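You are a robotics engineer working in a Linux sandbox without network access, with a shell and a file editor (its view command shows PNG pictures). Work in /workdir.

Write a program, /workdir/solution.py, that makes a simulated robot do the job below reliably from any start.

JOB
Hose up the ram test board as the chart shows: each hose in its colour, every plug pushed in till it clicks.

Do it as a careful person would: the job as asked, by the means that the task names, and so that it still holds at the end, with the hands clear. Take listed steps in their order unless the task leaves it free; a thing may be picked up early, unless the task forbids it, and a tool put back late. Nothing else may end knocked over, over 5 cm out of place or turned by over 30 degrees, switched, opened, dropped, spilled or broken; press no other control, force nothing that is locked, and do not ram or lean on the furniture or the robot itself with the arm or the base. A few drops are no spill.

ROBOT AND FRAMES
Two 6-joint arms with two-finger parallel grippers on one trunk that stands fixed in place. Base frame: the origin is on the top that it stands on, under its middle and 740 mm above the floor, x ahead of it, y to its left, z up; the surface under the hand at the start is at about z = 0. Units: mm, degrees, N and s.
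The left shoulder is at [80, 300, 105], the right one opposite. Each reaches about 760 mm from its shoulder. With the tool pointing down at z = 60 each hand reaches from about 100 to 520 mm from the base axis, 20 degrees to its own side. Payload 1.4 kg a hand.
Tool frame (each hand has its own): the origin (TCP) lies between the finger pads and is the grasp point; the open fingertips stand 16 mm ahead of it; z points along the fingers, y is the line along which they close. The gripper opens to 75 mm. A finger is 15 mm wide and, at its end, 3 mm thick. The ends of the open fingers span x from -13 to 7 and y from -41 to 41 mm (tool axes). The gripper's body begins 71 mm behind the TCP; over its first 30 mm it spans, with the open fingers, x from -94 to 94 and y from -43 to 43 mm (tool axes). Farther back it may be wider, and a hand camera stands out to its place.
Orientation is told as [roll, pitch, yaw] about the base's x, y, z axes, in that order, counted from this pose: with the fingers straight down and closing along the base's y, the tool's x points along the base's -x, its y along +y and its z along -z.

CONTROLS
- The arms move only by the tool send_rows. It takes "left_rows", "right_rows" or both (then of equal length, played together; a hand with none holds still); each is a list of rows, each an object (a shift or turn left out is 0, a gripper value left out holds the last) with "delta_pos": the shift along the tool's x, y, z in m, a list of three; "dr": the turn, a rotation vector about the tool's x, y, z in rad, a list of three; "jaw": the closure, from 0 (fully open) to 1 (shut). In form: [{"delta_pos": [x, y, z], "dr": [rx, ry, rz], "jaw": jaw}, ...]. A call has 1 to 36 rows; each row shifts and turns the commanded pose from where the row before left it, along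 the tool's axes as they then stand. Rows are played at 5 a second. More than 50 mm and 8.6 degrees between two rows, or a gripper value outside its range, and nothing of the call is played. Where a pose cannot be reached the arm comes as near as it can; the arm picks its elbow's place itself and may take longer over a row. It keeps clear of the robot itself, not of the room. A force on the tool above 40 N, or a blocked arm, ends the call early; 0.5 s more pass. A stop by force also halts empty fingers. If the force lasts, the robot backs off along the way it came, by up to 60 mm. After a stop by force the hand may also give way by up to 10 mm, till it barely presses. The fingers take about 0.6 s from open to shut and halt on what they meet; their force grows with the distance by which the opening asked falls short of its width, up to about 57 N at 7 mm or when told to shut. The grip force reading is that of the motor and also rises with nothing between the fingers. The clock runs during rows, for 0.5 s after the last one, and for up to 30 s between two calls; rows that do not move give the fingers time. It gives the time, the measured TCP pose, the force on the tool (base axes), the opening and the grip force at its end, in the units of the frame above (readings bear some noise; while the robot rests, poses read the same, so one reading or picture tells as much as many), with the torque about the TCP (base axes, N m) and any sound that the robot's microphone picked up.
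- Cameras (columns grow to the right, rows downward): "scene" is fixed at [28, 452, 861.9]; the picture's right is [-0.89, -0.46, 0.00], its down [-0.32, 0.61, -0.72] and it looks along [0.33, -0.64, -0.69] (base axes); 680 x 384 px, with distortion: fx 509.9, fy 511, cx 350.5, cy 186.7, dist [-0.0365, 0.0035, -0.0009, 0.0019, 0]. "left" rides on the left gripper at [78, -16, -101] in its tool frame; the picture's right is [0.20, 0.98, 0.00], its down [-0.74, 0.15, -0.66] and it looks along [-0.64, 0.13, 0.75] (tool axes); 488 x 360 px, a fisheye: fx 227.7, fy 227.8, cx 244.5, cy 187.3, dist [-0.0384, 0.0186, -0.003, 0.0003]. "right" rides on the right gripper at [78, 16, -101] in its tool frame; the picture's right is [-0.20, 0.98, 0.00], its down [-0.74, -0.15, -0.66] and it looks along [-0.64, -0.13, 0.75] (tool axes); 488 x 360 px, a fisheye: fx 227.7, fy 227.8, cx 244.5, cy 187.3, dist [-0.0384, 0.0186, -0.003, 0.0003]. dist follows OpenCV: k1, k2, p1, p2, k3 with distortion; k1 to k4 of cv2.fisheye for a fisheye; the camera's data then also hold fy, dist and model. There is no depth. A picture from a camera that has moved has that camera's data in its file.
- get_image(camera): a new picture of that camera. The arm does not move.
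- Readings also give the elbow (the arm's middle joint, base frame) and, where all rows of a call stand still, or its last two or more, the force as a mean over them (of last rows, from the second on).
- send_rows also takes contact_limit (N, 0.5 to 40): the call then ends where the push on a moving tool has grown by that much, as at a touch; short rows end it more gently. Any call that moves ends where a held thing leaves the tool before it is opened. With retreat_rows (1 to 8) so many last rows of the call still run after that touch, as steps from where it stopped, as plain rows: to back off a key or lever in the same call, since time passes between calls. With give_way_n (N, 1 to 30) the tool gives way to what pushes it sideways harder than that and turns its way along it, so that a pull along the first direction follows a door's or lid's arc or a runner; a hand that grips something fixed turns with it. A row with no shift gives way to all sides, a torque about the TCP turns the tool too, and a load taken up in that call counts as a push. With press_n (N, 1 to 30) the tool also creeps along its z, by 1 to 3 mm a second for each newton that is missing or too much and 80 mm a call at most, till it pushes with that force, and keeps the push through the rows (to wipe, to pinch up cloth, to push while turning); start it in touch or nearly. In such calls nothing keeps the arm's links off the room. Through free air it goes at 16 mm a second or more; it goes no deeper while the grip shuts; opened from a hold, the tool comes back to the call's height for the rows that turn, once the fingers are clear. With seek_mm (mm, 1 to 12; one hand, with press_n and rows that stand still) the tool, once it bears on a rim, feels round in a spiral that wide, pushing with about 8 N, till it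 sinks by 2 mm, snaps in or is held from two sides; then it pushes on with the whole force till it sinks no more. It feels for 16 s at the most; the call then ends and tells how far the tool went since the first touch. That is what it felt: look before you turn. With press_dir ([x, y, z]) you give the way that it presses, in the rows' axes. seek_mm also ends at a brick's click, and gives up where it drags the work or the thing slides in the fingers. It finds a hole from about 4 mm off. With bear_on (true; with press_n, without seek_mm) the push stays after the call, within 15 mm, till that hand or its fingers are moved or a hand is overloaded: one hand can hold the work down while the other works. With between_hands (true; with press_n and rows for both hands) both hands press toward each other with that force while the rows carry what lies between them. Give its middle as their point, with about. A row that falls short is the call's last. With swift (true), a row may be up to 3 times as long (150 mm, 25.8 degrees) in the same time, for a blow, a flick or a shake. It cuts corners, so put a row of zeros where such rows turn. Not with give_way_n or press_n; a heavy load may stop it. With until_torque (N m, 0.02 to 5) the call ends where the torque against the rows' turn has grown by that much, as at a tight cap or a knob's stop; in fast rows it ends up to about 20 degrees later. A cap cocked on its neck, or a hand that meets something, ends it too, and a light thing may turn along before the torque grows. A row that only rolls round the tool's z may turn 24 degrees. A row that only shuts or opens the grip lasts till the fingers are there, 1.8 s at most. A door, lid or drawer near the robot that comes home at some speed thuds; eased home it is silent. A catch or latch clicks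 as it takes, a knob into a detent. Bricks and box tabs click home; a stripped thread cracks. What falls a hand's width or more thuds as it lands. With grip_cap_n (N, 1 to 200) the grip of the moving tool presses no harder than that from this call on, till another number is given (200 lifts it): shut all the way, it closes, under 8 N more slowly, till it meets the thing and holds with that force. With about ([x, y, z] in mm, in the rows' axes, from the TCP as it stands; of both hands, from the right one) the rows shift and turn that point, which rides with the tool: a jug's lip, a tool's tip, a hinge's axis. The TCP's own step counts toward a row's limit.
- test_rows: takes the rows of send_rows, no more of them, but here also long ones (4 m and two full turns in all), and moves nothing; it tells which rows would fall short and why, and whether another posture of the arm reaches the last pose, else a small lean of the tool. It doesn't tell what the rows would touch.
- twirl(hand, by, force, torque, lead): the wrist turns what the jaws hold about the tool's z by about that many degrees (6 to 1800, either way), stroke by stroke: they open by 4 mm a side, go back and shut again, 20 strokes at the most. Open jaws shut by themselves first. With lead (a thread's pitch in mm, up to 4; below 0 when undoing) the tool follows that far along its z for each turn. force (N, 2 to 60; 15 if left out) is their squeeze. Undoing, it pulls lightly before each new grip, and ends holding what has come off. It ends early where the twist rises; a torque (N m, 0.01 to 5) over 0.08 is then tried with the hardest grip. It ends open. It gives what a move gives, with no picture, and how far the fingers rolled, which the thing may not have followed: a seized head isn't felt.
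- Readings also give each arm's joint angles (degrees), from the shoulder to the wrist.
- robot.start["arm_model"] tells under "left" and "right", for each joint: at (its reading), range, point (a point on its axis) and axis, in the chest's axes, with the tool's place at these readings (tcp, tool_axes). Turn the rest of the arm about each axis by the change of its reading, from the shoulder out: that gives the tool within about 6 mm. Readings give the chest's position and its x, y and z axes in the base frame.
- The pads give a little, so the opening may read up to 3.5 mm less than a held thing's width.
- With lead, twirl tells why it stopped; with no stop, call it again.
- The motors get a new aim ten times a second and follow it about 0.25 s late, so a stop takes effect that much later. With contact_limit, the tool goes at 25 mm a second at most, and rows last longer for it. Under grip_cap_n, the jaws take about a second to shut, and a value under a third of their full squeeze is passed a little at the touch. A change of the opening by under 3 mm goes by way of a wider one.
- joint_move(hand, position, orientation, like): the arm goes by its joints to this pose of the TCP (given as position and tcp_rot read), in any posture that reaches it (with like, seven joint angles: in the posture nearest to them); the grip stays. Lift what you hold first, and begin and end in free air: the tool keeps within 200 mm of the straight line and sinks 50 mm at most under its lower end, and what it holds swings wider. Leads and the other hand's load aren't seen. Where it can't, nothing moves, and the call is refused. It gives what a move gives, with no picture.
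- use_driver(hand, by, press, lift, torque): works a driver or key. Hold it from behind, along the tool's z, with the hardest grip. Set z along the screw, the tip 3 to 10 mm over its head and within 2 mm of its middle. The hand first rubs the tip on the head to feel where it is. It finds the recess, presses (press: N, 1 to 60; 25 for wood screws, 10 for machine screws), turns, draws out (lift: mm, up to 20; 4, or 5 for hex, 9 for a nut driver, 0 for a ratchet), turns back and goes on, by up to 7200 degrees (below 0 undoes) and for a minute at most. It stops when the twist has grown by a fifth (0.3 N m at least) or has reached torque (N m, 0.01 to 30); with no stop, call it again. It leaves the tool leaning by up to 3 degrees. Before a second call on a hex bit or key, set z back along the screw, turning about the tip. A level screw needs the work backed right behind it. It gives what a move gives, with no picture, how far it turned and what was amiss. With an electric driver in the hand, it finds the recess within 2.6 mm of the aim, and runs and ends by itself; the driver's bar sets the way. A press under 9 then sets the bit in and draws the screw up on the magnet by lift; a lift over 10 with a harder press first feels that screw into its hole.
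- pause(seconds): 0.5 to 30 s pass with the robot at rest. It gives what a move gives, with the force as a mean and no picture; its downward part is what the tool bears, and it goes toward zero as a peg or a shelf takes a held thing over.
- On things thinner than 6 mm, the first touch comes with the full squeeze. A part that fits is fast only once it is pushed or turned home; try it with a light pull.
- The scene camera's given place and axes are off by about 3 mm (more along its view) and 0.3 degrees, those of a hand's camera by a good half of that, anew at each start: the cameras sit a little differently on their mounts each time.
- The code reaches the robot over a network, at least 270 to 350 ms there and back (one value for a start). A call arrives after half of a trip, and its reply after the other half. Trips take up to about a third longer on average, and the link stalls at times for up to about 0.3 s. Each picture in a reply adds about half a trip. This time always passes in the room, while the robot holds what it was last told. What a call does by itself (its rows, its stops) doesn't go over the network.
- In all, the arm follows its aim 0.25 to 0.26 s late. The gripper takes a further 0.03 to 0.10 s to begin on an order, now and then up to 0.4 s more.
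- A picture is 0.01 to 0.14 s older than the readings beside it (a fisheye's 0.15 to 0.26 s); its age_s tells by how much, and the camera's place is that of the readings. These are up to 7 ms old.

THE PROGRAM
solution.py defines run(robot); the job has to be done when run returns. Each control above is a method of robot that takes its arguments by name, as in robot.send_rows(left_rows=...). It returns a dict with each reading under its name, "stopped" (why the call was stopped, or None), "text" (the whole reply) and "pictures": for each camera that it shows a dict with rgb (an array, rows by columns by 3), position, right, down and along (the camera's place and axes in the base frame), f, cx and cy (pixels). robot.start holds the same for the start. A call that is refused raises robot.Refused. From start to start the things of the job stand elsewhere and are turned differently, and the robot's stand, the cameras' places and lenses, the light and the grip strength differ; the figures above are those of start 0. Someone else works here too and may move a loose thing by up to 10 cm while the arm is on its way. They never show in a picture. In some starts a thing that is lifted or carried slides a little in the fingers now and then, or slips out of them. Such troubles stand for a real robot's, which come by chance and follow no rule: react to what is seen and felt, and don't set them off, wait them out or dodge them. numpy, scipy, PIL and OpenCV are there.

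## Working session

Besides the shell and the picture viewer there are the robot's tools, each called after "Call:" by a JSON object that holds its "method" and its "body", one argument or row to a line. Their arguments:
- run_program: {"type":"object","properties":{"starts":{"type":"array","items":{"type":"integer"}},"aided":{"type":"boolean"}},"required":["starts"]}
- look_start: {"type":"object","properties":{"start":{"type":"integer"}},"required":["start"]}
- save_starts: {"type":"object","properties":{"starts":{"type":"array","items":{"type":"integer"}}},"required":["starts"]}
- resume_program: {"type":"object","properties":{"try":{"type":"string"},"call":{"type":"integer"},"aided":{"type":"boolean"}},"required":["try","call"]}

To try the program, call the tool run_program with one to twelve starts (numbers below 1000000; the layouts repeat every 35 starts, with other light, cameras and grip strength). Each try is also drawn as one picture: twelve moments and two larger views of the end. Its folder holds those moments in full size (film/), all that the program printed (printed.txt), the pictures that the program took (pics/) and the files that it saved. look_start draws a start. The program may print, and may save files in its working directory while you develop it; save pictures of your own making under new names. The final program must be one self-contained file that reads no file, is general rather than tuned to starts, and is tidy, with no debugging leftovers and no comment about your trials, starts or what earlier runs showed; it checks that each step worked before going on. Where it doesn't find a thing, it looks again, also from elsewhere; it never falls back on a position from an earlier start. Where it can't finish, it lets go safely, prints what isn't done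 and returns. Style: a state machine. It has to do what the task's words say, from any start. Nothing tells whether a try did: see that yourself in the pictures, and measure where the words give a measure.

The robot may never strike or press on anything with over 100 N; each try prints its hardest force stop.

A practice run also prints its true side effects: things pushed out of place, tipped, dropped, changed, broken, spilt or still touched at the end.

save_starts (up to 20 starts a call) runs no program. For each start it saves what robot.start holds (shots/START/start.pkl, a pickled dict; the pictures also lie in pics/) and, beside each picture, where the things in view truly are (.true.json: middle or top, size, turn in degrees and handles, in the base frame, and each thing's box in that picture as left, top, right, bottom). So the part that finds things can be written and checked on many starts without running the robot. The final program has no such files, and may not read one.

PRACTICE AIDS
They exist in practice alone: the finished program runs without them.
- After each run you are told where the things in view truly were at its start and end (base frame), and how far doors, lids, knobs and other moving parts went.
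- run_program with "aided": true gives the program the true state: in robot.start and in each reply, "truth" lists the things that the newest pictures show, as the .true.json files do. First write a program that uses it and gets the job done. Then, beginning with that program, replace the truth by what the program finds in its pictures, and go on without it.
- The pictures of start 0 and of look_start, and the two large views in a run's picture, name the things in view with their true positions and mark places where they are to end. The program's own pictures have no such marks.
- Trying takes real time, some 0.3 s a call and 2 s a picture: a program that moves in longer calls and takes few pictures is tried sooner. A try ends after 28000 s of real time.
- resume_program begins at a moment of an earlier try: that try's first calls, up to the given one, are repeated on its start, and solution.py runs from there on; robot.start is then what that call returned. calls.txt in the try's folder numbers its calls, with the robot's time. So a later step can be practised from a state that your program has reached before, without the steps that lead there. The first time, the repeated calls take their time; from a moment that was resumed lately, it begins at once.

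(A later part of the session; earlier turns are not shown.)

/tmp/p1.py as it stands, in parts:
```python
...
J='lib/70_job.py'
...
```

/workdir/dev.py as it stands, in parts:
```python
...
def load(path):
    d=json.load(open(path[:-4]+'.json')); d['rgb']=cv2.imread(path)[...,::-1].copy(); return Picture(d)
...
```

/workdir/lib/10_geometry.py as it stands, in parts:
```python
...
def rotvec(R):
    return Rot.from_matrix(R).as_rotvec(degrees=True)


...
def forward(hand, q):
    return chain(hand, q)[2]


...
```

```bash
cd /workdir; cat lib/35_plugs.py exp/00_dev.py exp/e5.py exp/e6.py
```

```text
# ---------------------------------------------------------------- seeing plugs

WOOD = np.array([165.0, 130.0, 90.0])
SLEEVE_MIDDLE = 31.0


def wood_colour(rgb):
    """The middle colour of the bench top in a picture, if it shows enough of it."""
    pixels = rgb[::3, ::3].reshape(-1, 3).astype(float)
    r, g, b = pixels.T
    wood = pixels[(g > 60) & (r > 1.03 * g) & (r < 1.55 * g) & (b < 0.85 * g) & (b > 0.45 * g)]
    return np.median(wood, 0) if len(wood) > 0.08 * len(pixels) else None


def shares(rgb):
    """For each hose colour, and for bare metal, how much each pixel of a balanced picture belongs to it."""
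    def behind(image):
        return cv2.morphologyEx(cv2.blur(image, (3, 3)), cv2.MORPH_CLOSE, cv2.getStructuringElement(cv2.MORPH_ELLIPSE, (35, 35)))

    r, g, b = rgb.astype(np.float32).transpose(2, 0, 1)
    top, warmth = np.maximum(np.maximum(r, g), b) + 1, (r - b) / (r + b + 20)
    ground = np.clip(behind(warmth), -0.2, 0.27)
    orange = np.clip(((r - g) / (r + g + 20) - 0.15) / 0.14, 0, 1)
    blue = np.clip(((ground - warmth) / (ground + 0.5) - 0.31) / 0.31, 0, 1)
    dark = np.clip((np.log(np.minimum(behind(top), 170) / top) - 0.2) / 0.4, 0, 1)
    black = dark * np.clip((0.245 - warmth) / 0.09, 0, 1) * (1 - cv2.dilate(np.maximum(blue, orange), np.ones((3, 3))))
    metal = np.clip((0.26 - np.abs(warmth)) / 0.13, 0, 1) * np.clip((top - 65) / 35, 0, 1)
    return {'orange': orange, 'blue': blue, 'black': black, 'metal': metal}


def patch(lengths, widths, radius=0.0):
    """Points on a plug: behind its tip, to its side, and toward the eye, as far as they lie on a round of that radius."""
    return np.array([[s, u, np.sqrt(max(radius ** 2 - u ** 2, 0))] for s in lengths for u in widths])


# Pairs of patches, in the hose's colour and beside it: both sides of the sleeve, both of the hose, and the sleeve's end.
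PATCHES = [patch(lengths, side * np.array(widths))
           for lengths, pair in (((26, 29, 32, 35), ((2.5, 4.2, 5.5), (7.5, 9.0))), ((45, 50, 55, 60, 65), ((0.5, 2.0), (4.0, 5.6))))
           for side in (1, -1) for widths in pair]
PATCHES += [patch((23.1, 24.8), (-4, -1.3, 1.3, 4), 6.5), patch((20.9, 19.2), (-4, -1.3, 1.3, 4), 7.0)]
PATCH_POINTS = np.concatenate(PATCHES) - [SLEEVE_MIDDLE, 0, 0]
PATCH_MEANS = np.repeat(np.diag([1 / len(p) for p in PATCHES]), [len(p) for p in PATCHES], 0)
METAL_POINTS = np.concatenate([patch((3, 7), (0,), 2.2), patch((13, 16, 19), (-2.5, 2.5), 7.0)]) - [SLEEVE_MIDDLE, 0, 0]


def features(picture, colour, centres, axes):
    """For plugs with their sleeves at these centres: the contrast of each pair of patches, and the metal's showing."""
    side = unit(np.cross(axes, picture.T[:3, 3] - centres))
    frames = np.stack([axes, side, np.cross(side, axes)], 1)
    own = picture.sample(centres[:, None] + PATCH_POINTS @ frames, picture.shares[colour]) @ PATCH_MEANS
    metal = picture.sample(centres[:, None] + METAL_POINTS @ frames, picture.shares['metal']).mean(1)
    return np.column_stack([own[:, ::2] - own[:, 1::2], np.minimum(metal / 0.5, 1)])


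def likeness(pictures, colour, centres, axes):
    """Near 1 for a plug that shows well in all the pictures, and about a half or less where there is none."""
    parts = np.concatenate([[features(p, colour, centres[i:i + 4000], axes[i:i + 4000]) for p in pictures]
                            for i in range(0, len(centres), 4000)], 1)
    parts = (parts + np.sqrt(parts * parts + 0.04)) / 2
    return np.exp((np.log(parts) @ [0.2, 0.2, 0.11, 0.11, 0.2, 0.18]).mean(0))


def plug_pose(centre, axis):
    side = unit(np.cross(UP + [1e-6, 0, 0], axis))
    return pose(np.column_stack([np.cross(side, axis), side, axis]), centre - SLEEVE_MIDDLE * axis)


def score_of(pictures, colour, plug):
    return likeness(pictures, colour, along(plug, SLEEVE_MIDDLE)[None], plug[None, :3, 2])[0]


def refine(pictures, colour, plug, level=False):
    """The best pose near this one, by a shrinking random search; a level plug keeps its height."""
    freedom = np.array([1, 1, 0 if level else 1])
    mean, root = np.r_[along(plug, SLEEVE_MIDDLE), plug[:3, 2]], np.diag(np.r_[3.0 * freedom, 0.15 * freedom])
    for _ in range(10):
        tries = mean + RANDOM.normal(size=(300, 6)) @ root.T
        tries[:, 3:] = unit(tries[:, 3:])
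        best = tries[np.argsort(-likeness(pictures, colour, tries[:, :3], tries[:, 3:]))[:40]]
        mean = best.mean(0)
        root = np.linalg.cholesky(np.cov(best.T) + 0.15 * root @ root.T + 1e-9 * np.eye(6))
    return plug_pose(mean[:3], unit(mean[3:]))


def find_plugs(pictures, colour, points, axes, count, level=False):
    """Scores and poses of plugs with their sleeve near one of the points and their hose along one of the axes."""
    def filled(offsets):
        return np.min([np.concatenate([p.sample(part[:, None] + offsets @ p.T[:3, :3].T, p.shares[colour]).mean(1)
                                       for part in np.array_split(points, len(points) // 30000 + 1)])
                       for p in pictures], 0) if len(points) else np.zeros(0)

    points = points[filled(np.zeros((1, 3))) > 0.4]
    ring = toward(np.arange(0, 360, 45))
    blob = filled(4 * ring) - 0.6 * filled(14 * ring)
    points = points[np.argsort(-blob)[:min(600, (blob > 0.25).sum())]]
    if not len(points):
        return []
    scores = likeness(pictures, colour, np.repeat(points, len(axes), 0), np.tile(axes, (len(points), 1)))
    scores, found = scores.reshape(len(points), -1), []
    while len(found) < count and scores.max() > 0.25:
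        i, j = np.unravel_index(scores.argmax(), scores.shape)
        plug = refine(pictures, colour, plug_pose(points[i], axes[j]), level)
        found.append((score_of(pictures, colour, plug), plug))
        scores[(norm(points - points[i]) < 8) | (norm(points - along(plug, SLEEVE_MIDDLE)) < 14)] = 0
    return sorted(found, key=lambda item: -item[0])


def clutter(picture, plug):
    """How much of the places for the fingers, on both sides of a lying plug, is taken by hoses."""
    places = apply(plug, [[4, side * y, s] for side in (1, -1) for y in (11, 14, 17) for s in (16, 21, 26, 31)])
    return sum(picture.sample(places[None], picture.shares[colour]).mean() for colour in ('orange', 'blue', 'black'))


def hidden(picture, points, room):
    """Whether each point lies outside the picture, or behind something."""
    eye, off = picture.T[:3, 3], picture.project(points) - picture.centre
    outside = (norm(off) > 0.485 * picture.rgb.shape[1]) | (off[..., 1] < 3 - picture.centre[1])
    centres, radii = (np.concatenate(parts) for parts in zip(*picture.arms))
    far = norm(centres - eye) > radii + 25
    return outside | room.cuts(points, eye + 0 * points, (centres[far], radii[far]))


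# ---------------------------------------------------------------- holding plugs

BITE, HOVER = 26.0, 55.0
SLANTS = np.arange(52.0, 64.1, 2.0)  # at others, the hand's body meets the hose or its camera the table
HEADINGS = np.arange(-180.0, 180.0, 5.0)


def grip_at(slant, depth=7.0):
    """A plug's pose in the tool's frame. When the plug stands upright, the fingers lean by slant from straight down."""
    R = np.swapaxes(facing(0, slant), -1, -2)
    return pose(R, np.array([-5, 0, depth]) - BITE * R[..., 2])


def squeezed(grip):
    """The pose that a plug between the open fingers takes when they shut, with its x pointing away from the hand."""
    R = facing(0, slant_of(grip)).T @ about(2, 180 * (slant_of(grip) < 0))
    return pose(R, along(grip, BITE) * [1, 0, 1] - BITE * R[:, 2])


def slant_of(grip):
    return np.degrees(np.arctan2(-grip[..., 0, 2], -grip[..., 2, 2]))


def holding(plugs, headings, grip):
    """Tool poses that hold plugs with this grip, turned about the plugs' axes."""
    return plugs @ pose(about(2, headings), np.zeros(3)) @ inv(grip)


def approaches(plug, headings, slants, depth, upright=0.0):
    """Tool poses on the way to a plug: hovering, close to it, and round it. Upright eases the slant farther off."""
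    ease = np.clip(90 * np.sign(slants) - slants, -upright, upright)
    return np.stack([backed(holding(plug, headings, grip_at(slants + ease, depth)), HOVER),
                     holding(plug, headings, grip_at(slants + ease / 4, depth) @ pose(np.eye(3), np.multiply.outer(
                         np.sign(slants), [20, 0, 0]))),
                     holding(plug, headings, grip_at(slants, depth))], -3)


def twist(plugs, far_headings, finals, span):
    """By how much a hose ends up twisted that hangs from these plugs and is taken by its far plug at these headings.

    Finals are the headings that the near and the far plug end with, and span that of the way between their ports."""
    start = heading(leaning(plugs))
    across = (toward(start + 90)[..., None, :] @ plugs[..., :3, :3])[..., 0, :]
    return wrap(finals[0] + heading(across) - start - 90) + wrap(finals[1] - far_headings) - 2 * wrap(span - start)


import os, time, pickle, re, traceback
np.set_printoptions(precision=1, suppress=True, linewidth=200)
START = int(re.findall(r'start(\d+)', os.getcwd())[-1]) if 'start' in os.getcwd() else 0
LOGF = open('log.txt', 'a'); SPY = None; PICS = {}; T0 = time.time()
def log(*a):
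    print(f'[{SPY.n} {SPY.t:.0f}]' if SPY else '', *a, file=LOGF, flush=True)
class Spy:
    def __init__(s, robot):
        global SPY; SPY = s
        s.robot = robot; s.start = robot.start; s.Refused = robot.Refused; s.truth = robot.start.get('truth') or []; s.n = 0; s.t = 0; s.keys = set(robot.start)
    def __getattr__(s, name):
        def call(**kw):
            s.n += 1; r = getattr(s.robot, name)(**kw); s.t = r.get('t') or s.t
            if r.get('truth'): s.truth = r['truth']
            new = {k: r[k] for k in r if k not in s.keys and 'joints allow' not in k and k != 'taken' and 'mean force' not in k and 'stop' not in k and 'first touch' not in k and r[k] != 'snap'}
            if new or r.get('stopped') and 'seek_mm' not in kw: log('   call', name, (r.get('stopped') or '')[:90], str(new)[:300])
            s.last = r
            return r
        return call
def plugs(colour=''):
    return sorted([t for t in SPY.truth if t['name'].endswith('hose plug') and t['name'].startswith(colour)], key=lambda t: t['centre'][0])
def brief(ps): return [([int(v) for v in t['centre']], int(t['yaw']), t['tilt']) for t in ps]
_look = Rig.look; TAG = ['']
def look(self, hand, reach=12):
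    p = _look(self, hand, reach)
    PICS[SPY.n] = dict({k: v for k, v in p.__dict__.items() if k not in ('rgb', 'shares')}, tag=TAG[0], x=self.survey.x.copy(), truth=SPY.truth, mounts=self.survey.mounts)
    p.n = SPY.n; pickle.dump(PICS, open('pics.pkl', 'wb'))
    a = self.arms[hand]
    if p.ports and np.abs(self.survey.wobble / Survey.WOBBLE).max() > 2.5 or TAG[0] == 'calibrate' and not p.ports: log('look', hand, TAG[0], p.ports, self.survey.x[:3], self.survey.wobble if p.ports else '', 'lag', a.joints() - a.aim)
    return p
Rig.look = look
def explain(rig, joints):
    out = []
    for hand, q in joints.items():
        c, r, room, T = arm_balls(hand, q, rig.arms[hand].reading('opening')); o = OTHER[hand]
        oc, orad, _, _ = arm_balls(o, joints.get(o, rig.arms[o].goal()), rig.arms[o].reading('opening'))
        for name, d in (('hard', rig.room.hard(c[:-2]) - r[:-2]), ('arm', ball_distance(c[:-2], oc, orad) - r[:-2]), ('soft', rig.room.soft(c[:-2]) - r[:-2]), ('own', ball_distance(c[:HAND], c[HAND + NEAR_LINKS + 1:], r[HAND + NEAR_LINKS + 1:]) - r[:HAND])):
            if d.min() < 15: out.append(f'{name} {d.min():.0f}@{d.argmin()}')
        out.append(f'{hand} {q.round()} tcp {T[:3, 3].round()} slack {slack(q):.0f};')
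    return ' '.join(out) + f' crowd {rig.crowding(joints):.2f}'
_route = Rig.route
def route(self, goals):
    try: return _route(self, goals)
    except Setback:
        log('NO ROUTE from', explain(self, {h: self.arms[h].goal() for h in goals}), '\n   to', explain(self, goals))
        import sys; L = sys.exc_info()[2].tb_next.tb_frame.f_locals
        for i, j in zip(L['way'], L['way'][1:]):
            ln = L['line'](i, j); t = L['tight'](ln, 0); log('   edge', i, j, int(L['costs'][i, j]), int(L['lengths'][i, j]), explain(self, dict(zip(L['hands'], ln[t.argmax()]))))
        raise
Rig.route = route

JOB = None
def traced(name):
    f = getattr(Job, name)
    def g(self, *a, **k):
        TAG[0] = name; t = time.process_time()
        if name not in ('search', 'plan'): log('STATE', name, self.hoses[0] if self.hoses else '', self.holders(), self.rig.anchor or '')
        try: return f(self, *a, **k)
        except (Setback, SPY.Refused) as e: log('  SETBACK', name, str(e)[:150], 'line', [fr.lineno for fr in traceback.extract_tb(e.__traceback__)][1:], [fr.name for fr in traceback.extract_tb(e.__traceback__)][2:]); raise
    g.__name__ = name; setattr(Job, name, g)
for _n in 'find_board calibrate plan search pick show hand_over let_go plug_first plug_second lay_down finish'.split(): traced(_n)
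def near_truth(plug):
    c = along(plug, 21); ps = plugs()
    if not ps: return ''
    t = min(ps, key=lambda t: norm(c - t['centre'])); return f"truth {t['name'][:5]} {np.array(t['centre']) - c} tilt {t['tilt']} yaw {t['yaw']}"
_inspect = Job.inspect
def inspect(self, hand, guess, radius):
    log('  inspect', hand, along(guess, 21), f'hd {heading(guess[:3, 2]):.0f}')
    try: plug, pictures = _inspect(self, hand, guess, radius)
    except Setback: log('  lost; truth', brief(plugs(self.colour))); raise
    log('  found', along(plug, 21), 'off', along(plug, 21) - along(guess, 21), f'hd {heading(plug[:3, 2]):.0f} tilt {np.degrees(np.arccos(plug[2, 2])):.0f} scores', [round(float(score_of([p], self.colour, plug)), 2) for p in pictures], near_truth(plug))
    for p in pictures: PICS[p.n]['plug'] = plug
    if self.rig.dangling: P = self.held(); log(f'  held {P[:3, 3]} x_z {P[2, 0]:.2f} rise {np.degrees(np.arcsin(P[2, 2])):.0f} drift', (plug[:3, 3] - hanging(P)[0]) @ about(2, heading(leaning(P))))
    return plug, pictures
Job.inspect = inspect
_refine = refine
def refine(pictures, colour, plug, level=False):
    out = _refine(pictures, colour, plug, level)
    if len(pictures) == 4 or len(pictures) == 1 and TAG[0] == 'pick': PICS[pictures[-1].n]['plug'] = out; log('  exact', along(out, 21) - along(plug, 21), f'{np.degrees(norm(out[:3, 2] - plug[:3, 2])):.1f}', [round(float(score_of([p], colour, out)), 2) for p in pictures])
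    return out
_take = Job.take
def take(self, hand, plug, pictures, tool, opening):
    try: _take(self, hand, plug, pictures, tool, opening)
    finally:
        a = self.arms[hand]; T = a.tool()
        log('  take', hand, 'op', a.reading('opening'), f'hd {heading(T[:3, 1]) - 90:.0f}', '' if a.grip is None else f'slant {slant_of(a.grip):.0f} at {along(a.grip, BITE)} tipz {apply(T, [[-13, 0, 16], [7, 0, 16]])[:, 2].min():.1f} crowd {self.rig.crowding({hand: a.goal()}, reaching=True):.2f}')
        if a.grip is not None and len(self.holders()) == 2:
            o = self.arms[OTHER[hand]]; P = o.tool() @ o.grip; log(f'  twist {110 * self.twist_cost(o.hand, P, heading(T[:3, 2])) ** .5:.0f} holder at {P[:3, 3]} rise {np.degrees(np.arcsin(P[2, 2])):.0f} hd {heading(P[:3, 2]):.0f}')
Job.take = take
_press = Arm.press
def press(self, direction, force, radius):
    T0 = self.tool(); port = JOB.survey.port(JOB.port_for(self.hand)); P0 = T0 @ self.grip; crowd = self.rig.crowding({self.hand: self.goal()})
    ok = _press(self, direction, force, radius); P = self.tool() @ self.grip; hd = heading(T0[:3, 2])
    log('  press', self.hand, JOB.port_for(self.hand), 'SNAP' if ok else 'no', f'hd {hd:.0f} crowd {crowd:.2f} from', (P0[:3, 3] - port) @ about(2, hd), 'to', (P[:3, 3] - port) @ about(2, hd), 'turned', rotvec(T0[:3, :3].T @ self.tool()[:3, :3]), 'op', self.reading('opening'), [v for k, v in SPY.last.items() if 'first touch' in k], (SPY.last.get('stopped') or '').split('): ')[-1][:28])
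    return ok
Arm.press = press

_choose = Rig.choose
def choose(self, poses, cost, limit=0.7, **options):
    out = _choose(self, poses, cost, limit, **options)
    import sys; who = sys._getframe(1).f_code.co_name
    if out[0] is None and who in ('plug_first', 'meeting', 'hand_over', 'hoist', 'view', 'rest') + WATCH:
        if not len(cost): log('  NO CANDIDATES', who); return out
        J = {h: inverse(h, T if T.ndim == 4 else T[:, None]) for h, T in poses.items()}; sl = np.min([slack(q).min(1) for q in J.values()], 0); ok = np.flatnonzero(sl > 10 - 8 * limit)[:1500]
        if not len(ok): log('  NO CHOICE', who, 'best slack', sl.max().round(1), {h: q[sl.argmax()][slack(q[sl.argmax()]).argmin()] for h, q in J.items()}); return out
        t = self.crowding({h: q[ok] for h, q in J.items()}, **options); i = t.max(1).argmin()
        log('  NO CHOICE', who, len(ok), t[i].round(2).tolist(), explain(self, {h: q[ok[i], t[i].argmax()] for h, q in J.items()}))
    return out
Rig.choose = choose; WATCH = ()

_play = Rig.play; DQ = []
def play(self, paths, opening=None, **options):
    n = {h: len(a.barred) for h, a in self.arms.items()}
    try: _play(self, paths, opening, **options)
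    except Setback:
        for h in paths:
            if len(self.arms[h].barred) > n[h] or 'force' in (SPY.last.get('stopped') or '') or 'block' in (SPY.last.get('stopped') or ''):
                log('   CUT', explain(self, {h: self.arms[h].goal()}), 'path', paths[h][::max(len(paths[h]) // 4, 1)].round().tolist(), 'other', self.arms[OTHER[h]].goal(), 'F', self.arms[h].reading('force'))
        raise
    for h in paths: a = self.arms[h]; DQ.append((h, a.joints(), a.aim, a.reading('force'), a.reading('moment')))
    pickle.dump(DQ, open('dq.pkl', 'wb'))
    if SPY.t > LIMIT: raise TimeoutError
Rig.play = play; LIMIT = 1e9

def run(robot):
    robot = Spy(robot); job = Job(robot); global JOB, PATIENCE, LIMIT; JOB = job
    PATIENCE = 6; LIMIT = 750
    try: job.run()
    except TimeoutError: pass
    except Exception: log(traceback.format_exc())
    import resource
    log('END left', len(job.hoses), 'real', round(time.time() - T0), 'cpu', round(time.process_time()), 'MB', resource.getrusage(0).ru_maxrss // 1000)

def run(robot):
    robot = Spy(robot); rig = Rig(robot); out = []
    rig.survey.x[:2] = 385, 30; rig.room.board_found()
    for hand, yaws, at in (('left', (-35,), [170, 90, 0]), ('right', (65,), [200, -20, 0])):
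        arm = rig.arms[hand]; rig.rest(OTHER[hand]); arm.doubt = 0
        for yaw in yaws:
            T = pose(facing(yaw + (-45 if hand == 'left' else 25), 38), at)
            rig.travel({hand: inverse(hand, shifted(T, 70 * UP))}); arm.jaws(0)
            arm.move(shifted(T, 25 * UP), shake=1)
            for d in (10, 0, -10, -20, -30, -30, -20, 0, 25):
                arm.move(shifted(T, d * UP), pace=.3, shake=.4)
                out.append((hand, arm.joints(), arm.aim, arm.reading('force'), arm.reading('moment')))
                log(hand, d, arm.tool()[:3, 3] - at, arm.aim - arm.joints(), arm.reading('force'), arm.reading('moment'))
            arm.move(shifted(T, 70 * UP))
    pickle.dump(out, open('k.pkl', 'wb'))
```

```bash
cd /workdir; sed -n 1,250p lib/70_job.py
```

```text
# ---------------------------------------------------------------- the job

# The chart: each hose's colour and the ports for the left and the right hand, in an order that keeps the hands' way free.
HOSES = [('black', 'OUT', 'P'), ('orange', 'B1', 'NOSE1'), ('blue', 'A1', 'TAIL1'), ('blue', 'A2', 'TAIL2'),
         ('orange', 'B2', 'NOSE2')]
USUAL_HEADING = {'left': -35.0, 'right': 65.0}
SEAT_HEADINGS = {'left': np.arange(-125.0, 21.0, 5.0), 'right': np.arange(15.0, 121.0, 5.0)}
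HIGH_OVER_PORT, SAG_UNDER_PUSH = 95.0, 3.5
# Tries at a port: how far ahead of it, the plug's pitch and roll, and how wide to feel round.
TRIES = [(0, 0, 0, 6), (0, 3, 0, 7), (4, 2, 3, 8), (-4, 2, -3, 8), (0, -4, 0, 10), (0, 6, 0, 10)]
DIRECTIONS = sphere(300)
PATIENCE = 25


def sharpness(cameras, points):
    """For level things at these points, how many pixels of each camera go to a millimetre at the least."""
    d = cameras[..., None, :3, 3] - points
    return 228 * d[..., 2] / dot(d, d)


class Job:
    """A state machine: each state is a method that returns the next one, or raises a Setback."""

    def __init__(self, robot):
        self.rig = Rig(robot)
        self.arms, self.survey, self.room = self.rig.arms, self.rig.survey, self.rig.room
        self.hoses, self.leads, self.setbacks = list(HOSES), [], 0
        self.cells = self.unseen = self.chosen = None
        self.uncalibrated, self.slant_costs = list(SIDE), None

    def run(self):
        state = self.decide
        while state:
            try:
                state = state()
            except (Setback, self.rig.robot.Refused) as trouble:
                print(f'{state.__name__}: {trouble}')
                self.setbacks += 1
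                state = None if state == self.finish else self.decide if self.setbacks < PATIENCE else self.finish
        for colour, *ports in self.hoses:
            print(f'Not done: the {colour} hose from {ports[0]} to {ports[1]}')

    @property
    def colour(self):
        return self.hoses[0][0]

    def port_for(self, hand):
        """The port that this hand's plug is to go into."""
        ports = dict(zip(SIDE, self.hoses[0][1:]))
        return ports[OTHER[hand] if ports[hand] == self.rig.anchor else hand]

    def holders(self):
        return [hand for hand, arm in self.arms.items() if arm.grip is not None]

    def decide(self):
        """Chooses the next state from where the two plugs of the hose in work are."""
        held, anchor = self.holders(), self.rig.anchor
        self.rig.dangling, self.rig.drift = held[0] if len(held) == 1 and not anchor else None, None
        if self.cells is None:
            return self.find_board
        if self.uncalibrated:
            return self.calibrate
        if not self.hoses:
            return self.finish
        if self.slant_costs is None:
            return self.plan
        if not held:
            return self.search
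        if self.rig.dangling:
            return self.show
        if not all(map(self.holds_well, held)):
            return self.lay_down if anchor else self.let_go
        return self.plug_second if anchor else self.plug_first

    # ------------------------------------------------ getting to know the board and the arms

    def find_board(self):
        rig = self.rig
        for hand in SIDE:
            rig.rest(hand)
        for hand, y in (('left', -30), ('right', -200), ('left', -120), ('right', -60), ('right', -290), ('left', 90)):
            rig.rest(OTHER[hand])
            area = level_grid([340, y, PORT_HEIGHT], 120, 140, 20).reshape(-1, 3)
            tools, cameras = rig.viewpoints(hand, [340, y, PORT_HEIGHT], 260, 400)
            cover = rig.shows(hand, cameras, area) * np.clip(5 * sharpness(cameras, area) - 1.4, 0, 1)
            if rig.view(hand, tools, -20 * cover.mean(1), reach=300).ports:
                self.room.board_found()
                x, y = self.survey.board()[:2, 3]
                self.cells = self.room.resting(level_grid([(x + 230) / 2, y, 0], (x + 370) / 2, 420, 28).reshape(-1, 3))
                self.unseen = self.likely()
                self.uncalibrated = [hand, OTHER[hand]]
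                return self.decide
        raise Setback('the board is not in sight')

    def calibrate(self):
        """Looks at the ports from many postures, to learn where an arm truly is."""
        rig, hand, seen, counted = self.rig, self.uncalibrated[0], [], 0
        rig.rest(OTHER[hand])
        while counted < 8 and len(seen) < 14:
            ports = apply(self.survey.board(), PORT_POINTS)
            tools, cameras = rig.viewpoints(hand, ports, 170, 330)
            shown = (rig.shows(hand, cameras, ports) & (sharpness(cameras, ports) > 0.5)).sum(1)
            novelty = np.min([norm(inverse(hand, tools) - q) for q in seen] + [np.full(len(tools), 100)], 0)
            picture = rig.view(hand, tools, -np.minimum(shown, 8) - novelty / 15, 60 if counted < 2 else 16, shake=0.7)
            seen.append(picture.q)
            counted += picture.ports > 0
            self.arms[hand].doubt = [25, 15, 8, 4, 0][min(counted, 4)]
        if counted < 4:
            raise Setback(f'the {hand} camera does not find the ports')
        self.uncalibrated.remove(hand)
        return self.decide

    def plan(self):
        """Works out for each hand how well each slant of grip would suit its next port."""
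        self.slant_costs = {hand: np.array([self.best_seat(hand, grip_at(slant))[1] + abs(slant - 57) / 5 for slant in SLANTS])
                            for hand in SIDE}
        return self.decide

    def reaches(self, hand):
        return np.isfinite(self.slant_costs[hand]).any()

    def suiting(self, hand):
        """For each slant, by how much it is worse than the best."""
        return self.slant_costs[hand] - self.slant_costs[hand].min() if self.reaches(hand) else np.abs(SLANTS - 57) / 5

    def holds_well(self, hand):
        arm = self.arms[hand]
        if not self.reaches(hand):
            return not self.rig.anchor and arm.sure and 45 < slant_of(arm.grip) < 75
        return arm.sure and 47 < slant_of(arm.grip) < 66 and self.best_seat(hand, arm.grip)[0] is not None

    # ------------------------------------------------ finding and picking up a plug

    def likely(self):
        """How likely a loose plug that can be taken is in each cell of the table."""
        x, y, _ = apply(inv(self.survey.board()), self.cells).T
        clear = reduce(np.minimum, [norm((self.cells - foot(hand))[:, :2]) - 70 for hand in SIDE],
                       self.room.to_chart(self.cells) - 20) > 0
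        if self.rig.anchor:
            return 1.0 * clear * (norm(self.cells - self.survey.port(self.rig.anchor)) < 300)
        return clear * np.where(np.abs(y) > 150, 1, 0.25) * np.interp(self.cells[:, 0], [0, 100, 380, 600], [0.3, 1, 1, 0.3])

    def look_around(self):
        """Takes the picture that shows most of what is unseen, and notes the plugs in it."""
        rig, options = self.rig, []
        for hand in SIDE:
            tools, cameras = rig.viewpoints(hand, self.cells[self.unseen > 0.3 * self.unseen.max()], 220, 380)
            cover = rig.shows(hand, cameras, self.cells) & (sharpness(cameras, self.cells) > 0.52)
            cost = 4 * self.arms[hand].resting - cover @ self.unseen / 4
            options.append((rig.choose({hand: tools}, cost, limit=0.5, extra=8.0)[1], hand, tools, cost))
        _, hand, tools, cost = min(options, key=lambda option: option[0])
        rig.rest(OTHER[hand])
        picture = rig.view(hand, tools, cost)
        seen = (sharpness(picture.T, self.cells) > 0.48) & ~hidden(picture, self.cells, self.room)
        self.unseen *= np.where(seen, 0.1, 0.93)
        self.note(picture)

    def note(self, picture):
        """Adds the plugs that a picture shows to the leads."""
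        anchor, middle = self.rig.anchor, self.cells.mean(0)
        points = self.room.resting(level_grid(middle, *(self.cells.max(0) - middle)[:2] + 30, 2.5).reshape(-1, 3))
        points = points[sharpness(picture.T, points) > 0.35] + 20 * bool(anchor) * UP
        points = points[(self.room.to_chart(points) > 20) & (self.room.hard(points + 10 * UP) > 9)]
        axes = DIRECTIONS[(DIRECTIONS[:, 2] > 0) & (DIRECTIONS[:, 2] < 0.9)][::2] if anchor else toward(np.arange(0, 360, 15))
        on_table = self.room.hard(points * [1, 1, 0] + 17.5 * UP) > 12
        searches = [(colour, on_table, 0.55, 0) for colour in {hose[0] for hose in self.hoses[:1 if anchor else None]}]
        if self.setbacks:  # the hose may have fallen on the board, many of whose parts look like a black plug
            searches.append((self.colour, ~on_table, 0.76 if self.colour == 'black' else 0.58, 3))
        for colour, area, least, cost in searches:
            for score, plug in find_plugs([picture], colour, points[area], axes, 6, level=not anchor):
                if score > least and not hidden(picture, along(plug, np.array([[10], [30], [55]])), self.room).any():
                    self.leads.append((colour, plug, cost + 12 * max(0.85 - score, 0) + 6 * clutter(picture, plug)))

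    def forget(self, plug):
        self.leads = [lead for lead in self.leads if norm(along(lead[1], BITE) - along(plug, BITE)) > 18]

    def belongs(self, plug):
        """Whether a plug can be the free one of the hose in work."""
        if self.rig.dangling:
            return self.room.hard(along(plug, SLEEVE_MIDDLE)) > 12 and norm(plug[:3, 3] - self.held()[:3, 3]) > 60
        if not self.rig.anchor:
            return True
        way = self.survey.port(self.rig.anchor) + 80 * UP - along(plug, PLUG_LENGTH)
        return 40 < norm(way) < HOSE_LENGTH and dot(unit(way), plug[:3, 2]) > 0.35

    def grasp(self, hand, plug):
        """The best approach to a lying or standing plug, and its cost."""
        others = np.r_[70:125:8, -120:-55:8]
        costs = np.r_[np.minimum(self.suiting(hand), 14), 12 + np.abs(np.abs(others) - 90) / 20]
        headings, slants, cost = (a.flatten() for a in np.broadcast_arrays(HEADINGS[:, None], np.r_[SLANTS, others], costs))
        steps = approaches(plug, headings, slants, *((9.5, 18.0) if plug[2, 2] < 0.35 else (7.0, 0.0)))
        cost += 8 * np.abs(steps[:, 2, 2, 1]) + 20 * np.maximum(steps[:, 2, 2, 2] + 0.3, 0)
        sunk = max((self.room.resting(along(plug, BITE)) - along(plug, BITE))[2], 0)
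        raised = shifted(steps, np.outer([0, 0, 3], UP) + sunk * UP)
        best, cost = self.rig.choose({hand: raised}, cost, limit=0.8, opening=30.0, alone=True)
        return None if best is None else steps[best], cost

    def search(self):
        """Looks over the table till a plug of the wanted colour shows that a hand can take."""
        hands = [hand for hand in SIDE if self.reaches(hand) or not self.rig.anchor]
        options = [(cost + self.grasp(hand, plug)[1], hand, plug) for colour, plug, cost in self.leads
                   if colour == self.colour and self.belongs(plug) for hand in hands]
        cost, *self.chosen = min(options, key=lambda option: option[0], default=[np.inf])
        left_to_see = self.unseen.sum() / self.likely().sum()
        if cost < np.interp(left_to_see, [0.1, 0.15, 0.6], [99, 9, 4.5]):
            return self.pick
        if left_to_see < 0.1:
            self.leads, self.unseen = [], self.likely()
            raise Setback(f'no {self.colour} plug is to be seen within reach')
        self.look_around()
        return self.search

    def inspect(self, hand, guess, radius):
        """The pose of a plug within that radius of the guess, from the first two views that agree on it, and those views."""
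        rig, pictures, centre = self.rig, [], along(guess, SLEEVE_MIDDLE)
        other = self.arms[OTHER[hand]]
        balls = arm_balls(other.hand, other.goal(), other.reading('opening'))[:2]
        steps = np.arange(-radius, radius + 1, 2.6 + radius / 100)
        points = centre + np.stack(np.meshgrid(steps, steps, steps[np.abs(steps) < 90]), -1).reshape(-1, 3)
        points = points[(points[:, 2] > 0) & (norm(points - centre) < radius)]
        wanted = np.vstack([along(guess, np.array([[-15], [85]] * 5)), centre + 0.55 * radius * sphere(14)])
        for _ in range(4):
            tools, cameras = rig.viewpoints(hand, centre, 160, 185 + 0.8 * radius, 8000)
            eyes = cameras[:, :3, 3]
            d = unit(eyes - centre)
            backdrop = centre - d * (centre[2] / np.maximum(d[:, 2:], 0.2))
            cost = 12 * np.maximum(np.abs(d @ guess[:3, 2]) - 0.5, 0) + 12 * np.maximum(0.45 - d[:, 2], 0)
            cost += 8 * self.room.cuts(backdrop, eyes, balls) + 3 * (self.room.hard(backdrop + 30 * UP) < 25)
            cost += 1.2 * (~rig.shows(hand, cameras, wanted)).sum(1)
            cost += sum(25 * np.maximum(d @ unit(p.T[:3, 3] - centre) - 0.72, 0) for p in pictures) / max(len(pictures), 1)
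            picture, found = rig.view(hand, tools, cost, shake=0.7), []
            for pair in ([p, picture] for p in pictures if unit(p.T[:3, 3] - centre) @ unit(picture.T[:3, 3] - centre) < 0.94):
                found += [(norm(along(plug, SLEEVE_MIDDLE) - centre) / radius / 5 - score, plug, pair) for score, plug
                          in find_plugs(pair, self.colour, points, DIRECTIONS[DIRECTIONS @ guess[:3, 2] > 0.65], 3)
                          if score > 0.58 and self.belongs(plug)]
            if found:
                return min(found, key=lambda item: item[0])[1:]
            pictures.append(picture)
        raise Setback(f'the {self.colour} plug is not where it was expected')

    def take(self, hand, plug, pictures, steps, opening):
        """Goes over a plug, makes sure that it is still there, and shuts the fingers on it."""
        rig, arm = self.rig, self.arms[hand]
        rig.travel({hand: inverse(hand, steps[0])}, shake=0.7, opening=45.0)
        near, sleeve = rig.look(hand), along(plug, SLEEVE_MIDDLE)
        exact = refine([*pictures, near, near], self.colour, plug)
        if abs(exact[2, 2]) < 0.2 and abs((self.room.resting(sleeve) - sleeve)[2]) < 7:
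            flat = plug_pose(self.room.resting(along(exact, SLEEVE_MIDDLE)), unit(exact[:3, 2] * [1, 1, 0]))
```

```bash
cd /workdir; sed -n 251,500p lib/70_job.py; cat lib/90_main.py
```

```text
            exact = refine([near], self.colour, flat, level=True)
        if score_of([near], self.colour, exact) < 0.5:
            raise Setback(f'the {self.colour} plug has moved')
        R = turn(np.degrees(np.cross(plug[:3, 2], exact[:3, 2])))
        hover, close, there = pose(R, along(exact, BITE) - R @ along(plug, BITE)) @ steps
        bias = arm.settle(close, opening=opening)
        arm.move(shifted(there, bias), pace=0.15, shake=0.3)
        grip = squeezed(inv(arm.tool()) @ exact)
        if not PLUG_GRIP < arm.jaws(0) < MORE_THAN_PLUG:
            arm.jaws(opening)
            arm.move(close, hover, pace=0.5)
            raise Setback('the fingers did not shut on the plug alone')
        arm.grip, arm.sure = grip, True

    def pick(self):
        rig, (hand, guess) = self.rig, self.chosen
        arm = self.arms[hand]
        rig.rest(OTHER[hand])
        self.forget(guess)
        near = norm(self.cells - guess[:3, 3]) < (150 if rig.anchor else 100)
        self.unseen = np.maximum(self.unseen, near * self.likely())
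        plug, pictures = self.inspect(hand, guess, 45)
        steps, _ = self.grasp(hand, plug)
        if steps is None:
            raise Setback('the plug cannot be reached')
        self.take(hand, plug, pictures, steps, 27.0)
        self.unseen = np.maximum(self.unseen, self.likely() * (norm(self.cells - along(plug, 150)) < 260))
        arm.move(*steps[1::-1], pace=0.4)
        if not rig.anchor:
            self.hoist(hand, plug)
        return self.decide

    def high_poses(self, hand, count):
        """Random tool poses in which a hose would hang free from this hand, with the poses of its plug.

        Once it is known how the hose hangs, they keep the hand's tilt, and some are its present pose."""
        now = forward(hand, self.arms[hand].goal())
        tools = pose(facing(spread(-150, 150, count), spread(-20, 85, count), spread(-100, 100, count)),
                     spread([50, -560, 200], [480, 420, 400], count))
        if self.rig.drift is not None:
            tools[:, :3, :3] = about(2, spread(-120, 120, count)) @ now[:3, :3]
            tools[:count // 500] = now
        tools = tools[slack(inverse(hand, tools)) > 7]
        plugs = tools @ self.arms[hand].grip
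        return tools[plugs[:, 2, 0] < 0.05], plugs[plugs[:, 2, 0] < 0.05]

    def hoist(self, hand, plug):
        """Lifts a hose over where it lies, so that its far end is dragged along its own line."""
        rig = self.rig
        tools, plugs = self.high_poses(hand, 60000)
        tips = hanging(plugs)[0]
        cost = norm(tips - along(plug, 130) - 30 * UP) / 30 + 2 * rig.detour(hand, tools)
        rig.dangling = hand
        best, _ = rig.choose({hand: tools}, cost)
        rig.dangling = None
        if best is not None:
            rig.travel({hand: inverse(hand, tools[best])})

    # ------------------------------------------------ getting both plugs into the hands

    def twist_cost(self, holder, plugs, headings):
        near, far = (self.survey.port(self.port_for(hand)) for hand in (holder, OTHER[holder]))
        finals = USUAL_HEADING[holder], USUAL_HEADING[OTHER[holder]]
        return self.holds_well(holder) * (twist(plugs, headings, finals, heading(far - near)) / 110) ** 2

    def meeting(self, holder, grip, tilt):
        """Joint angles for the holder and for the other hand, which is at the hanging plug with this grip."""
        rig, other = self.rig, OTHER[holder]
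        tools, plugs = self.high_poses(holder, 80000)
        tips = hanging(plugs, rig.drift)[0]
        high = np.flatnonzero((tips[:, 2] > 40) & (tips[:, 2] < 170))
        if not len(high):
            raise Setback('the hose does not hang as it should')
        some = RANDOM.choice(high, 40000)
        tools, plugs, tips, headings = tools[some], plugs[some], tips[some], spread(-180, 180, len(some))
        tilts = spread([-tilt, -tilt, 0], [tilt, tilt, 0], len(some))
        others = holding(pose(Rot.from_rotvec(tilts, degrees=True).as_matrix(), tips), headings, grip)
        detour = rig.detour(holder, tools)
        cost = (self.twist_cost(holder, plugs, headings) + detour + 2 * (detour > 0.01) + norm(tilts) / 15
                + 3 * (self.room.hard(tips * [1, 1, 0] + 60 * UP) < 55) + self.setbacks * spread(0, 0.3, len(some))
                + np.maximum(22 - slack(inverse(other, others)), 0) / 4 + ((norm(tips - foot(other)) - 300) / 120) ** 2
                + np.maximum(15 - slack(inverse(holder, tools)), 0) / 4 + np.maximum(140 - tools[:, 0, 3], 0) / 30)
        best, _ = rig.choose({holder: np.stack([tools, tools], 1), other: np.stack([backed(others, HOVER), others], 1)},
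                             cost, extra=12.0, opening=45.0, reaching=True)
        if best is None:
            raise Setback('there is no place where the hands can meet')
        return {holder: inverse(holder, tools[best]), other: inverse(other, others[best])}

    def present(self):
        """Brings the hanging plug to where the free hand can take it; returns that hand and the slant for it."""
        rig, holder = self.rig, self.rig.dangling
        taker = OTHER[holder]
        slant = SLANTS[self.suiting(taker).argmin()]
        goal = self.meeting(holder, grip_at(slant), 0)[holder]
        if np.abs(goal - self.arms[holder].goal()).max() > 0.1:
            rig.rest(taker)
            rig.travel({holder: goal})
            rig.pause(4 if rig.drift is None else 8)
        return taker, slant

    def held(self):
        """The pose of the plug that the hose hangs from."""
        arm = self.arms[self.rig.dangling]
        return arm.tool() @ arm.grip

    def show(self):
        """One hand lets the hose hang, and the other one looks from afar how it hangs."""
        taker, _ = self.present()
        usual = hanging(self.held())[0]
        plug, _ = self.inspect(taker, pose(np.eye(3), usual), 180)
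        self.rig.drift = (plug[:3, 3] - usual) @ about(2, heading(leaning(self.held())))
        return self.hand_over

    def hand_over(self):
        """The free hand takes the hanging plug."""
        rig = self.rig
        taker, slant = self.present()
        plug, pictures = self.inspect(taker, pose(np.eye(3), hanging(self.held(), rig.drift)[0]), 50)
        steps = approaches(plug, HEADINGS, slant, 7.0)
        cost = self.twist_cost(rig.dangling, self.held(), heading(steps[:, 2, :3, 2]))
        best, _ = rig.choose({taker: steps}, cost, limit=0.85, opening=45.0, reaching=True)
        if best is None:
            raise Setback('the hanging plug cannot be reached')
        self.take(taker, plug, pictures, steps[best], 40.0)
        return self.decide

    def let_go(self):
        """A hand whose grip does not suit the ports lets its plug hang from the other hand."""
        hand = min(SIDE, key=self.holds_well)
        arm = self.arms[hand]
        self.rig.travel(self.meeting(OTHER[hand], arm.grip, 45))
        arm.jaws(45)
        arm.move(backed(arm.tool(), HOVER), pace=0.5)
        return self.decide

    # ------------------------------------------------ plugging in

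    def seats(self, hand, grip):
        """For each heading the tool's poses high over its port, half way down, with the plug home, and drawn back."""
        tip = self.survey.port(self.port_for(hand)) - PIN_LENGTH * UP
        home = pose(about(2, SEAT_HEADINGS[hand]) @ about(1, SAG_UNDER_PUSH), tip) @ inv(grip)
        return np.stack([shifted(home, HIGH_OVER_PORT * UP), shifted(home, 45 * UP), home, backed(home, HOVER)], 1)

    def best_seat(self, hand, grip):
        seats = self.seats(hand, grip)
        cost = np.abs(SEAT_HEADINGS[hand] - USUAL_HEADING[hand]) / 120
        best, cost = self.rig.choose({hand: seats}, cost, opening=20.0, alone=True)
        return None if best is None else seats[best], cost

    def push_in(self, hand, home):
        """Brings the plug down into its port till it clicks, lets go and draws the hand back."""
        arm, port = self.arms[hand], self.port_for(hand)
        arm.move(shifted(home, 25 * UP), pace=0.6)
        for ahead, pitch, roll, radius in TRIES:
            over = nudged(home @ arm.grip, [roll, pitch, 0, ahead, 0, PIN_LENGTH + 8]) @ inv(arm.grip)
            arm.settle(over)
            if arm.press(-UP, 15, radius):
                break
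            self.rig.check_grips()
            arm.move(shifted(arm.tool(), (PIN_LENGTH + 10) * UP), pace=0.3)
        else:
            arm.move(shifted(home, HIGH_OVER_PORT * UP), pace=0.6)
            arm.sure = False
            raise Setback(f'the plug does not go into {port}')
        if self.rig.anchor:
            self.room.links.append(self.hoses.pop(0)[1:])
            self.setbacks = 0
        self.rig.anchor, self.slant_costs = None if self.rig.anchor else port, None
        self.room.occupy(port)
        arm.jaws(26)
        arm.move(backed(arm.tool(), HOVER), pace=0.5)

    def plug_first(self):
        """Both hands carry the hose over the board, and the right one plugs in."""
        rig, left, count = self.rig, self.arms['left'], 3000
        seats = self.seats('right', self.arms['right'].grip)
        tight = rig.crowding({'right': inverse('right', seats)}, alone=True).max(1)
        port = self.survey.port(self.port_for('left'))
        places = port + (HIGH_OVER_PORT - PIN_LENGTH) * UP + spread([-90, -40, -20], [30, 90, 60], count) * spread(0, 1, count)[:, None]
        headings, rights = spread(-130, 40, count), RANDOM.choice(np.flatnonzero(tight < tight.min() + 0.25), count)
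        waits = holding(pose(np.eye(3), places), headings, left.grip)
        cost = (np.abs(SEAT_HEADINGS['right'][rights] - USUAL_HEADING['right']) + np.abs(headings - USUAL_HEADING['left'])) / 90
        best, _ = rig.choose({'left': np.stack([waits] * 4, 1), 'right': seats[rights]},
                             cost + norm(places - port) / 60, limit=0.85)
        if best is None:
            raise Setback('the port cannot be reached')
        rig.travel({'left': inverse('left', waits[best]), 'right': inverse('right', seats[rights[best], 0])})
        self.push_in('right', seats[rights[best], 2])
        return self.decide

    def plug_second(self):
        rig, (hand,) = self.rig, self.holders()
        rig.rest(OTHER[hand])
        seat, _ = self.best_seat(hand, self.arms[hand].grip)
        rig.travel({hand: inverse(hand, seat[0])})
        self.push_in(hand, seat[2])
        return self.decide

    def lay_down(self):
        """Stands the free plug on the table, where a hand that reaches its port can take it anew."""
        rig, (hand,), count = self.rig, self.holders(), 3000
        arm, anchor = self.arms[hand], self.survey.port(rig.anchor)
        rig.rest(OTHER[hand])
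        takers = [taker for taker in SIDE if self.reaches(taker)] or [hand]
        spots = []
        for bearing in np.arange(0, 360, 12):
            tip = anchor * [1, 1, 0] - 215 * toward(bearing) + 3 * UP
            plug = pose(about(2, bearing) @ about(1, 35), tip)
            if self.room.hard(tip + 40 * UP) > 35 and self.room.soft(arch(anchor, tip)[:15] * [1, 1, 0.8]).min() > 10:
                tilts = Rot.from_rotvec(spread([-25, -30, 0], [25, 30, 0], count), degrees=True)
                tools = holding(plug @ pose(tilts.as_matrix(), np.zeros(3)), spread(-180, 180, count), arm.grip)
                best, cost = rig.choose({hand: np.stack([shifted(tools, 70 * UP), shifted(tools, 4 * UP)], 1)},
                                        np.degrees(tilts.magnitude()) / 12)
                if best is not None:
                    spots.append((cost + min(self.grasp(taker, plug)[1] for taker in takers), tools[best], plug))
        if not spots:
            raise Setback('there is no place to put the plug down')
        _, tool, plug = min(spots, key=lambda spot: spot[0])
        rig.travel({hand: inverse(hand, shifted(tool, 70 * UP))})
        arm.move(tool, pace=0.4)
        arm.jaws(40)
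        self.leads.append((self.colour, plug, 0.0))
        self.unseen = np.maximum(self.unseen, self.likely())
        arm.move(backed(tool, HOVER), pace=0.4)
        return self.decide

    def finish(self):
        """Lowers and lets go of whatever is still held, and takes both hands away from the work."""
        for hand in self.holders():
            arm = self.arms[hand]
            lower = shifted(arm.tool(), -np.outer(np.arange(0, 300, 10), UP))
            clear = self.rig.crowding({hand: inverse(hand, lower)}, reaching=True) < 0.8
            arm.move(lower[max(np.argmin(np.r_[clear, False]) - 1, 0)], pace=0.5)
            arm.jaws(45)
        for hand in SIDE:
            self.rig.rest(hand)


def run(robot):
    Job(robot).run()
```

```bash
cd /workdir; cat q14.py; cat > q15.py <<'E'
import pickle, glob, numpy as np
exec(open('lib/10_geometry.py').read())
np.set_printoptions(precision=2, suppress=True, linewidth=200)
def jac(hand, q):
    T = forward(hand, q); J = np.zeros((6, 6))
    for i in range(6):
        d = np.zeros(6); d[i] = 0.01; T2 = forward(hand, q + d)
        J[:3, i] = (T2[:3, 3] - T[:3, 3]) / 1000 / np.radians(0.01); J[3:, i] = rotvec(T2[:3, :3] @ T[:3, :3].T) / 0.01
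    return J
for f in sorted(glob.glob('runs/014_*/dq.pkl')):
    print(f)
    for h, q, aim, F, M in pickle.load(open(f, 'rb')):
        tau = jac(h, q).T @ np.r_[F, M]
        print(h, 'dq', aim - q, 'tau', tau, 'K', -tau / np.radians(aim - q))
E
python3 q15.py
```

```text
from dev import *
def jac(hand,q):
    T=forward(hand,q); J=[]
    for e in np.eye(6):
        U=forward(hand,q+0.01*e); J.append(np.r_[(U[:3,3]-T[:3,3])/1000,np.radians(rotvec(U[:3,:3]@T[:3,:3].T))]/np.radians(0.01))
    return np.array(J).T
if __name__=='__main__':
  for d in sorted(glob.glob('runs/013*')):
    D=pickle.load(open(d+'/dq.pkl','rb'))
    for hand in SIDE:
        X=np.array([a-q for h,q,a,f,m in D if h==hand]); Y=np.array([jac(hand,q).T@np.r_[f,m] for h,q,a,f,m in D if h==hand])
        first=np.argmax(np.r_[np.abs(X).max(1)>4,True]); X,Y=X[:first],Y[:first]
        print(d[-2:],hand[0],len(X),'k Nm/rad',(-(X*Y).sum(0)/(X*X).sum(0)*57.3).round(),'r',np.array([np.corrcoef(X[:,i],Y[:,i])[0,1] for i in range(6)]).round(1),'sd',X.std(0).round(2))
runs/014_start3/dq.pkl
right dq [-0.19  0.04  0.32  0.18  0.1   0.3 ] tau [ 0.2  -0.12 -0.34 -0.24 -0.13  0.04] K [ 58.37 148.27  62.27  75.98  72.65  -8.54]
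left dq [ 0.47 -0.35  0.67  0.12  0.36  0.7 ] tau [-0.12 -0.24 -0.5  -0.16  0.04 -0.01] K [ 14.48 -39.46  42.3   76.41  -6.73   1.14]
left dq [ 0.57 -0.65  0.57  0.12  0.26  0.7 ] tau [-0.25  0.05  0.2   0.12  0.18 -0.01] K [ 25.3    4.15 -19.55 -59.31 -38.49   0.87]
left dq [-0.33 -0.17  0.01  0.02 -0.24 -0.1 ] tau [-0.04  0.05  0.45  0.41  0.01  0.01] K [   -7.32    16.97 -2843.2  -1020.57     1.27     8.31]
left dq [ 0.07  1.69  1.64 -2.64  0.26 -0.3 ] tau [-0.24 -2.21 -1.92  0.48 -0.09  0.07] K [198.5   74.88  67.41  10.41  20.39  13.33]
left dq [ 0.57  3.54  2.77 -5.51  0.86 -0.4 ] tau [-0.18 -4.51 -4.25  0.58 -0.47  0.27] K [18.19 72.94 87.91  6.05 31.44 38.83]
runs/014_start44/dq.pkl
right dq [-0.59  0.14  0.12  0.58 -0.1   0.2 ] tau [ 0.18 -0.47 -0.93 -0.49 -0.13  0.04] K [ 17.09 185.04 460.24  48.27 -73.59 -10.48]
left dq [0.17 0.45 0.27 0.12 0.36 0.3 ] tau [-0.31 -0.11 -0.38 -0.29  0.25 -0.15] K [105.95  13.44  80.3  139.18 -38.77  29.14]
left dq [ 0.07  0.45  0.17 -0.18  0.06  0.3 ] tau [-0.2  -0.28 -0.61 -0.28  0.09 -0.05] K [166.26  35.93 201.77 -88.3  -85.29   9.3 ]
left dq [ 0.07  0.83  0.91 -1.28  0.36 -0.3 ] tau [-0.12 -1.1  -1.03  0.27 -0.06  0.07] K [100.46  75.47  64.76  12.07   9.97  14.43]
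left dq [ 0.57  2.99  2.84 -5.34  0.96 -0.6 ] tau [-0.43 -4.02 -4.07  0.7  -0.24  0.21] K [42.84 77.02 82.17  7.46 14.38 20.13]
runs/014_start45/dq.pkl
right dq [-0.49 -0.06  0.62  0.08 -0.2   0.  ] tau [-0.35  0.14 -0.14 -0.24  0.21 -0.07] K [-40.2  143.68  13.32 168.96  59.36    inf]
left dq [ 0.17  0.05  0.57 -0.28  0.36  0.1 ] tau [-0.01 -0.08 -0.14  0.    0.   -0.02] K [  4.64 100.81  14.21   0.71  -0.56  11.58]
left dq [ 0.07  0.05  0.47 -0.28  0.26  0.1 ] tau [-0.23 -0.01  0.09  0.12  0.17 -0.05] K [189.4   11.95 -11.01  24.11 -36.27  28.45]
left dq [-0.23  0.43 -0.29 -0.18 -0.24 -0.1 ] tau [-0.1   0.1   0.29  0.19  0.08 -0.03] K [-25.15 -12.71  56.87  62.37  18.5  -18.34]
left dq [-0.33  1.09  1.24 -1.94 -0.24 -0.5 ] tau [-0.36 -1.49 -1.43  0.19  0.07  0.02] K [-63.01  78.16  66.15   5.59  18.11   2.29]
left dq [ 0.17  2.64  2.37 -4.71  0.56 -0.4 ] tau [-0.39 -3.48 -2.44  1.04 -0.16  0.13] K [130.01  75.6   58.95  12.64  16.76  18.38]/workdir/q15.py:14: RuntimeWarning: divide by zero encountered in divide
  print(h, 'dq', aim - q, 'tau', tau, 'K', -tau / np.radians(aim - q))
```

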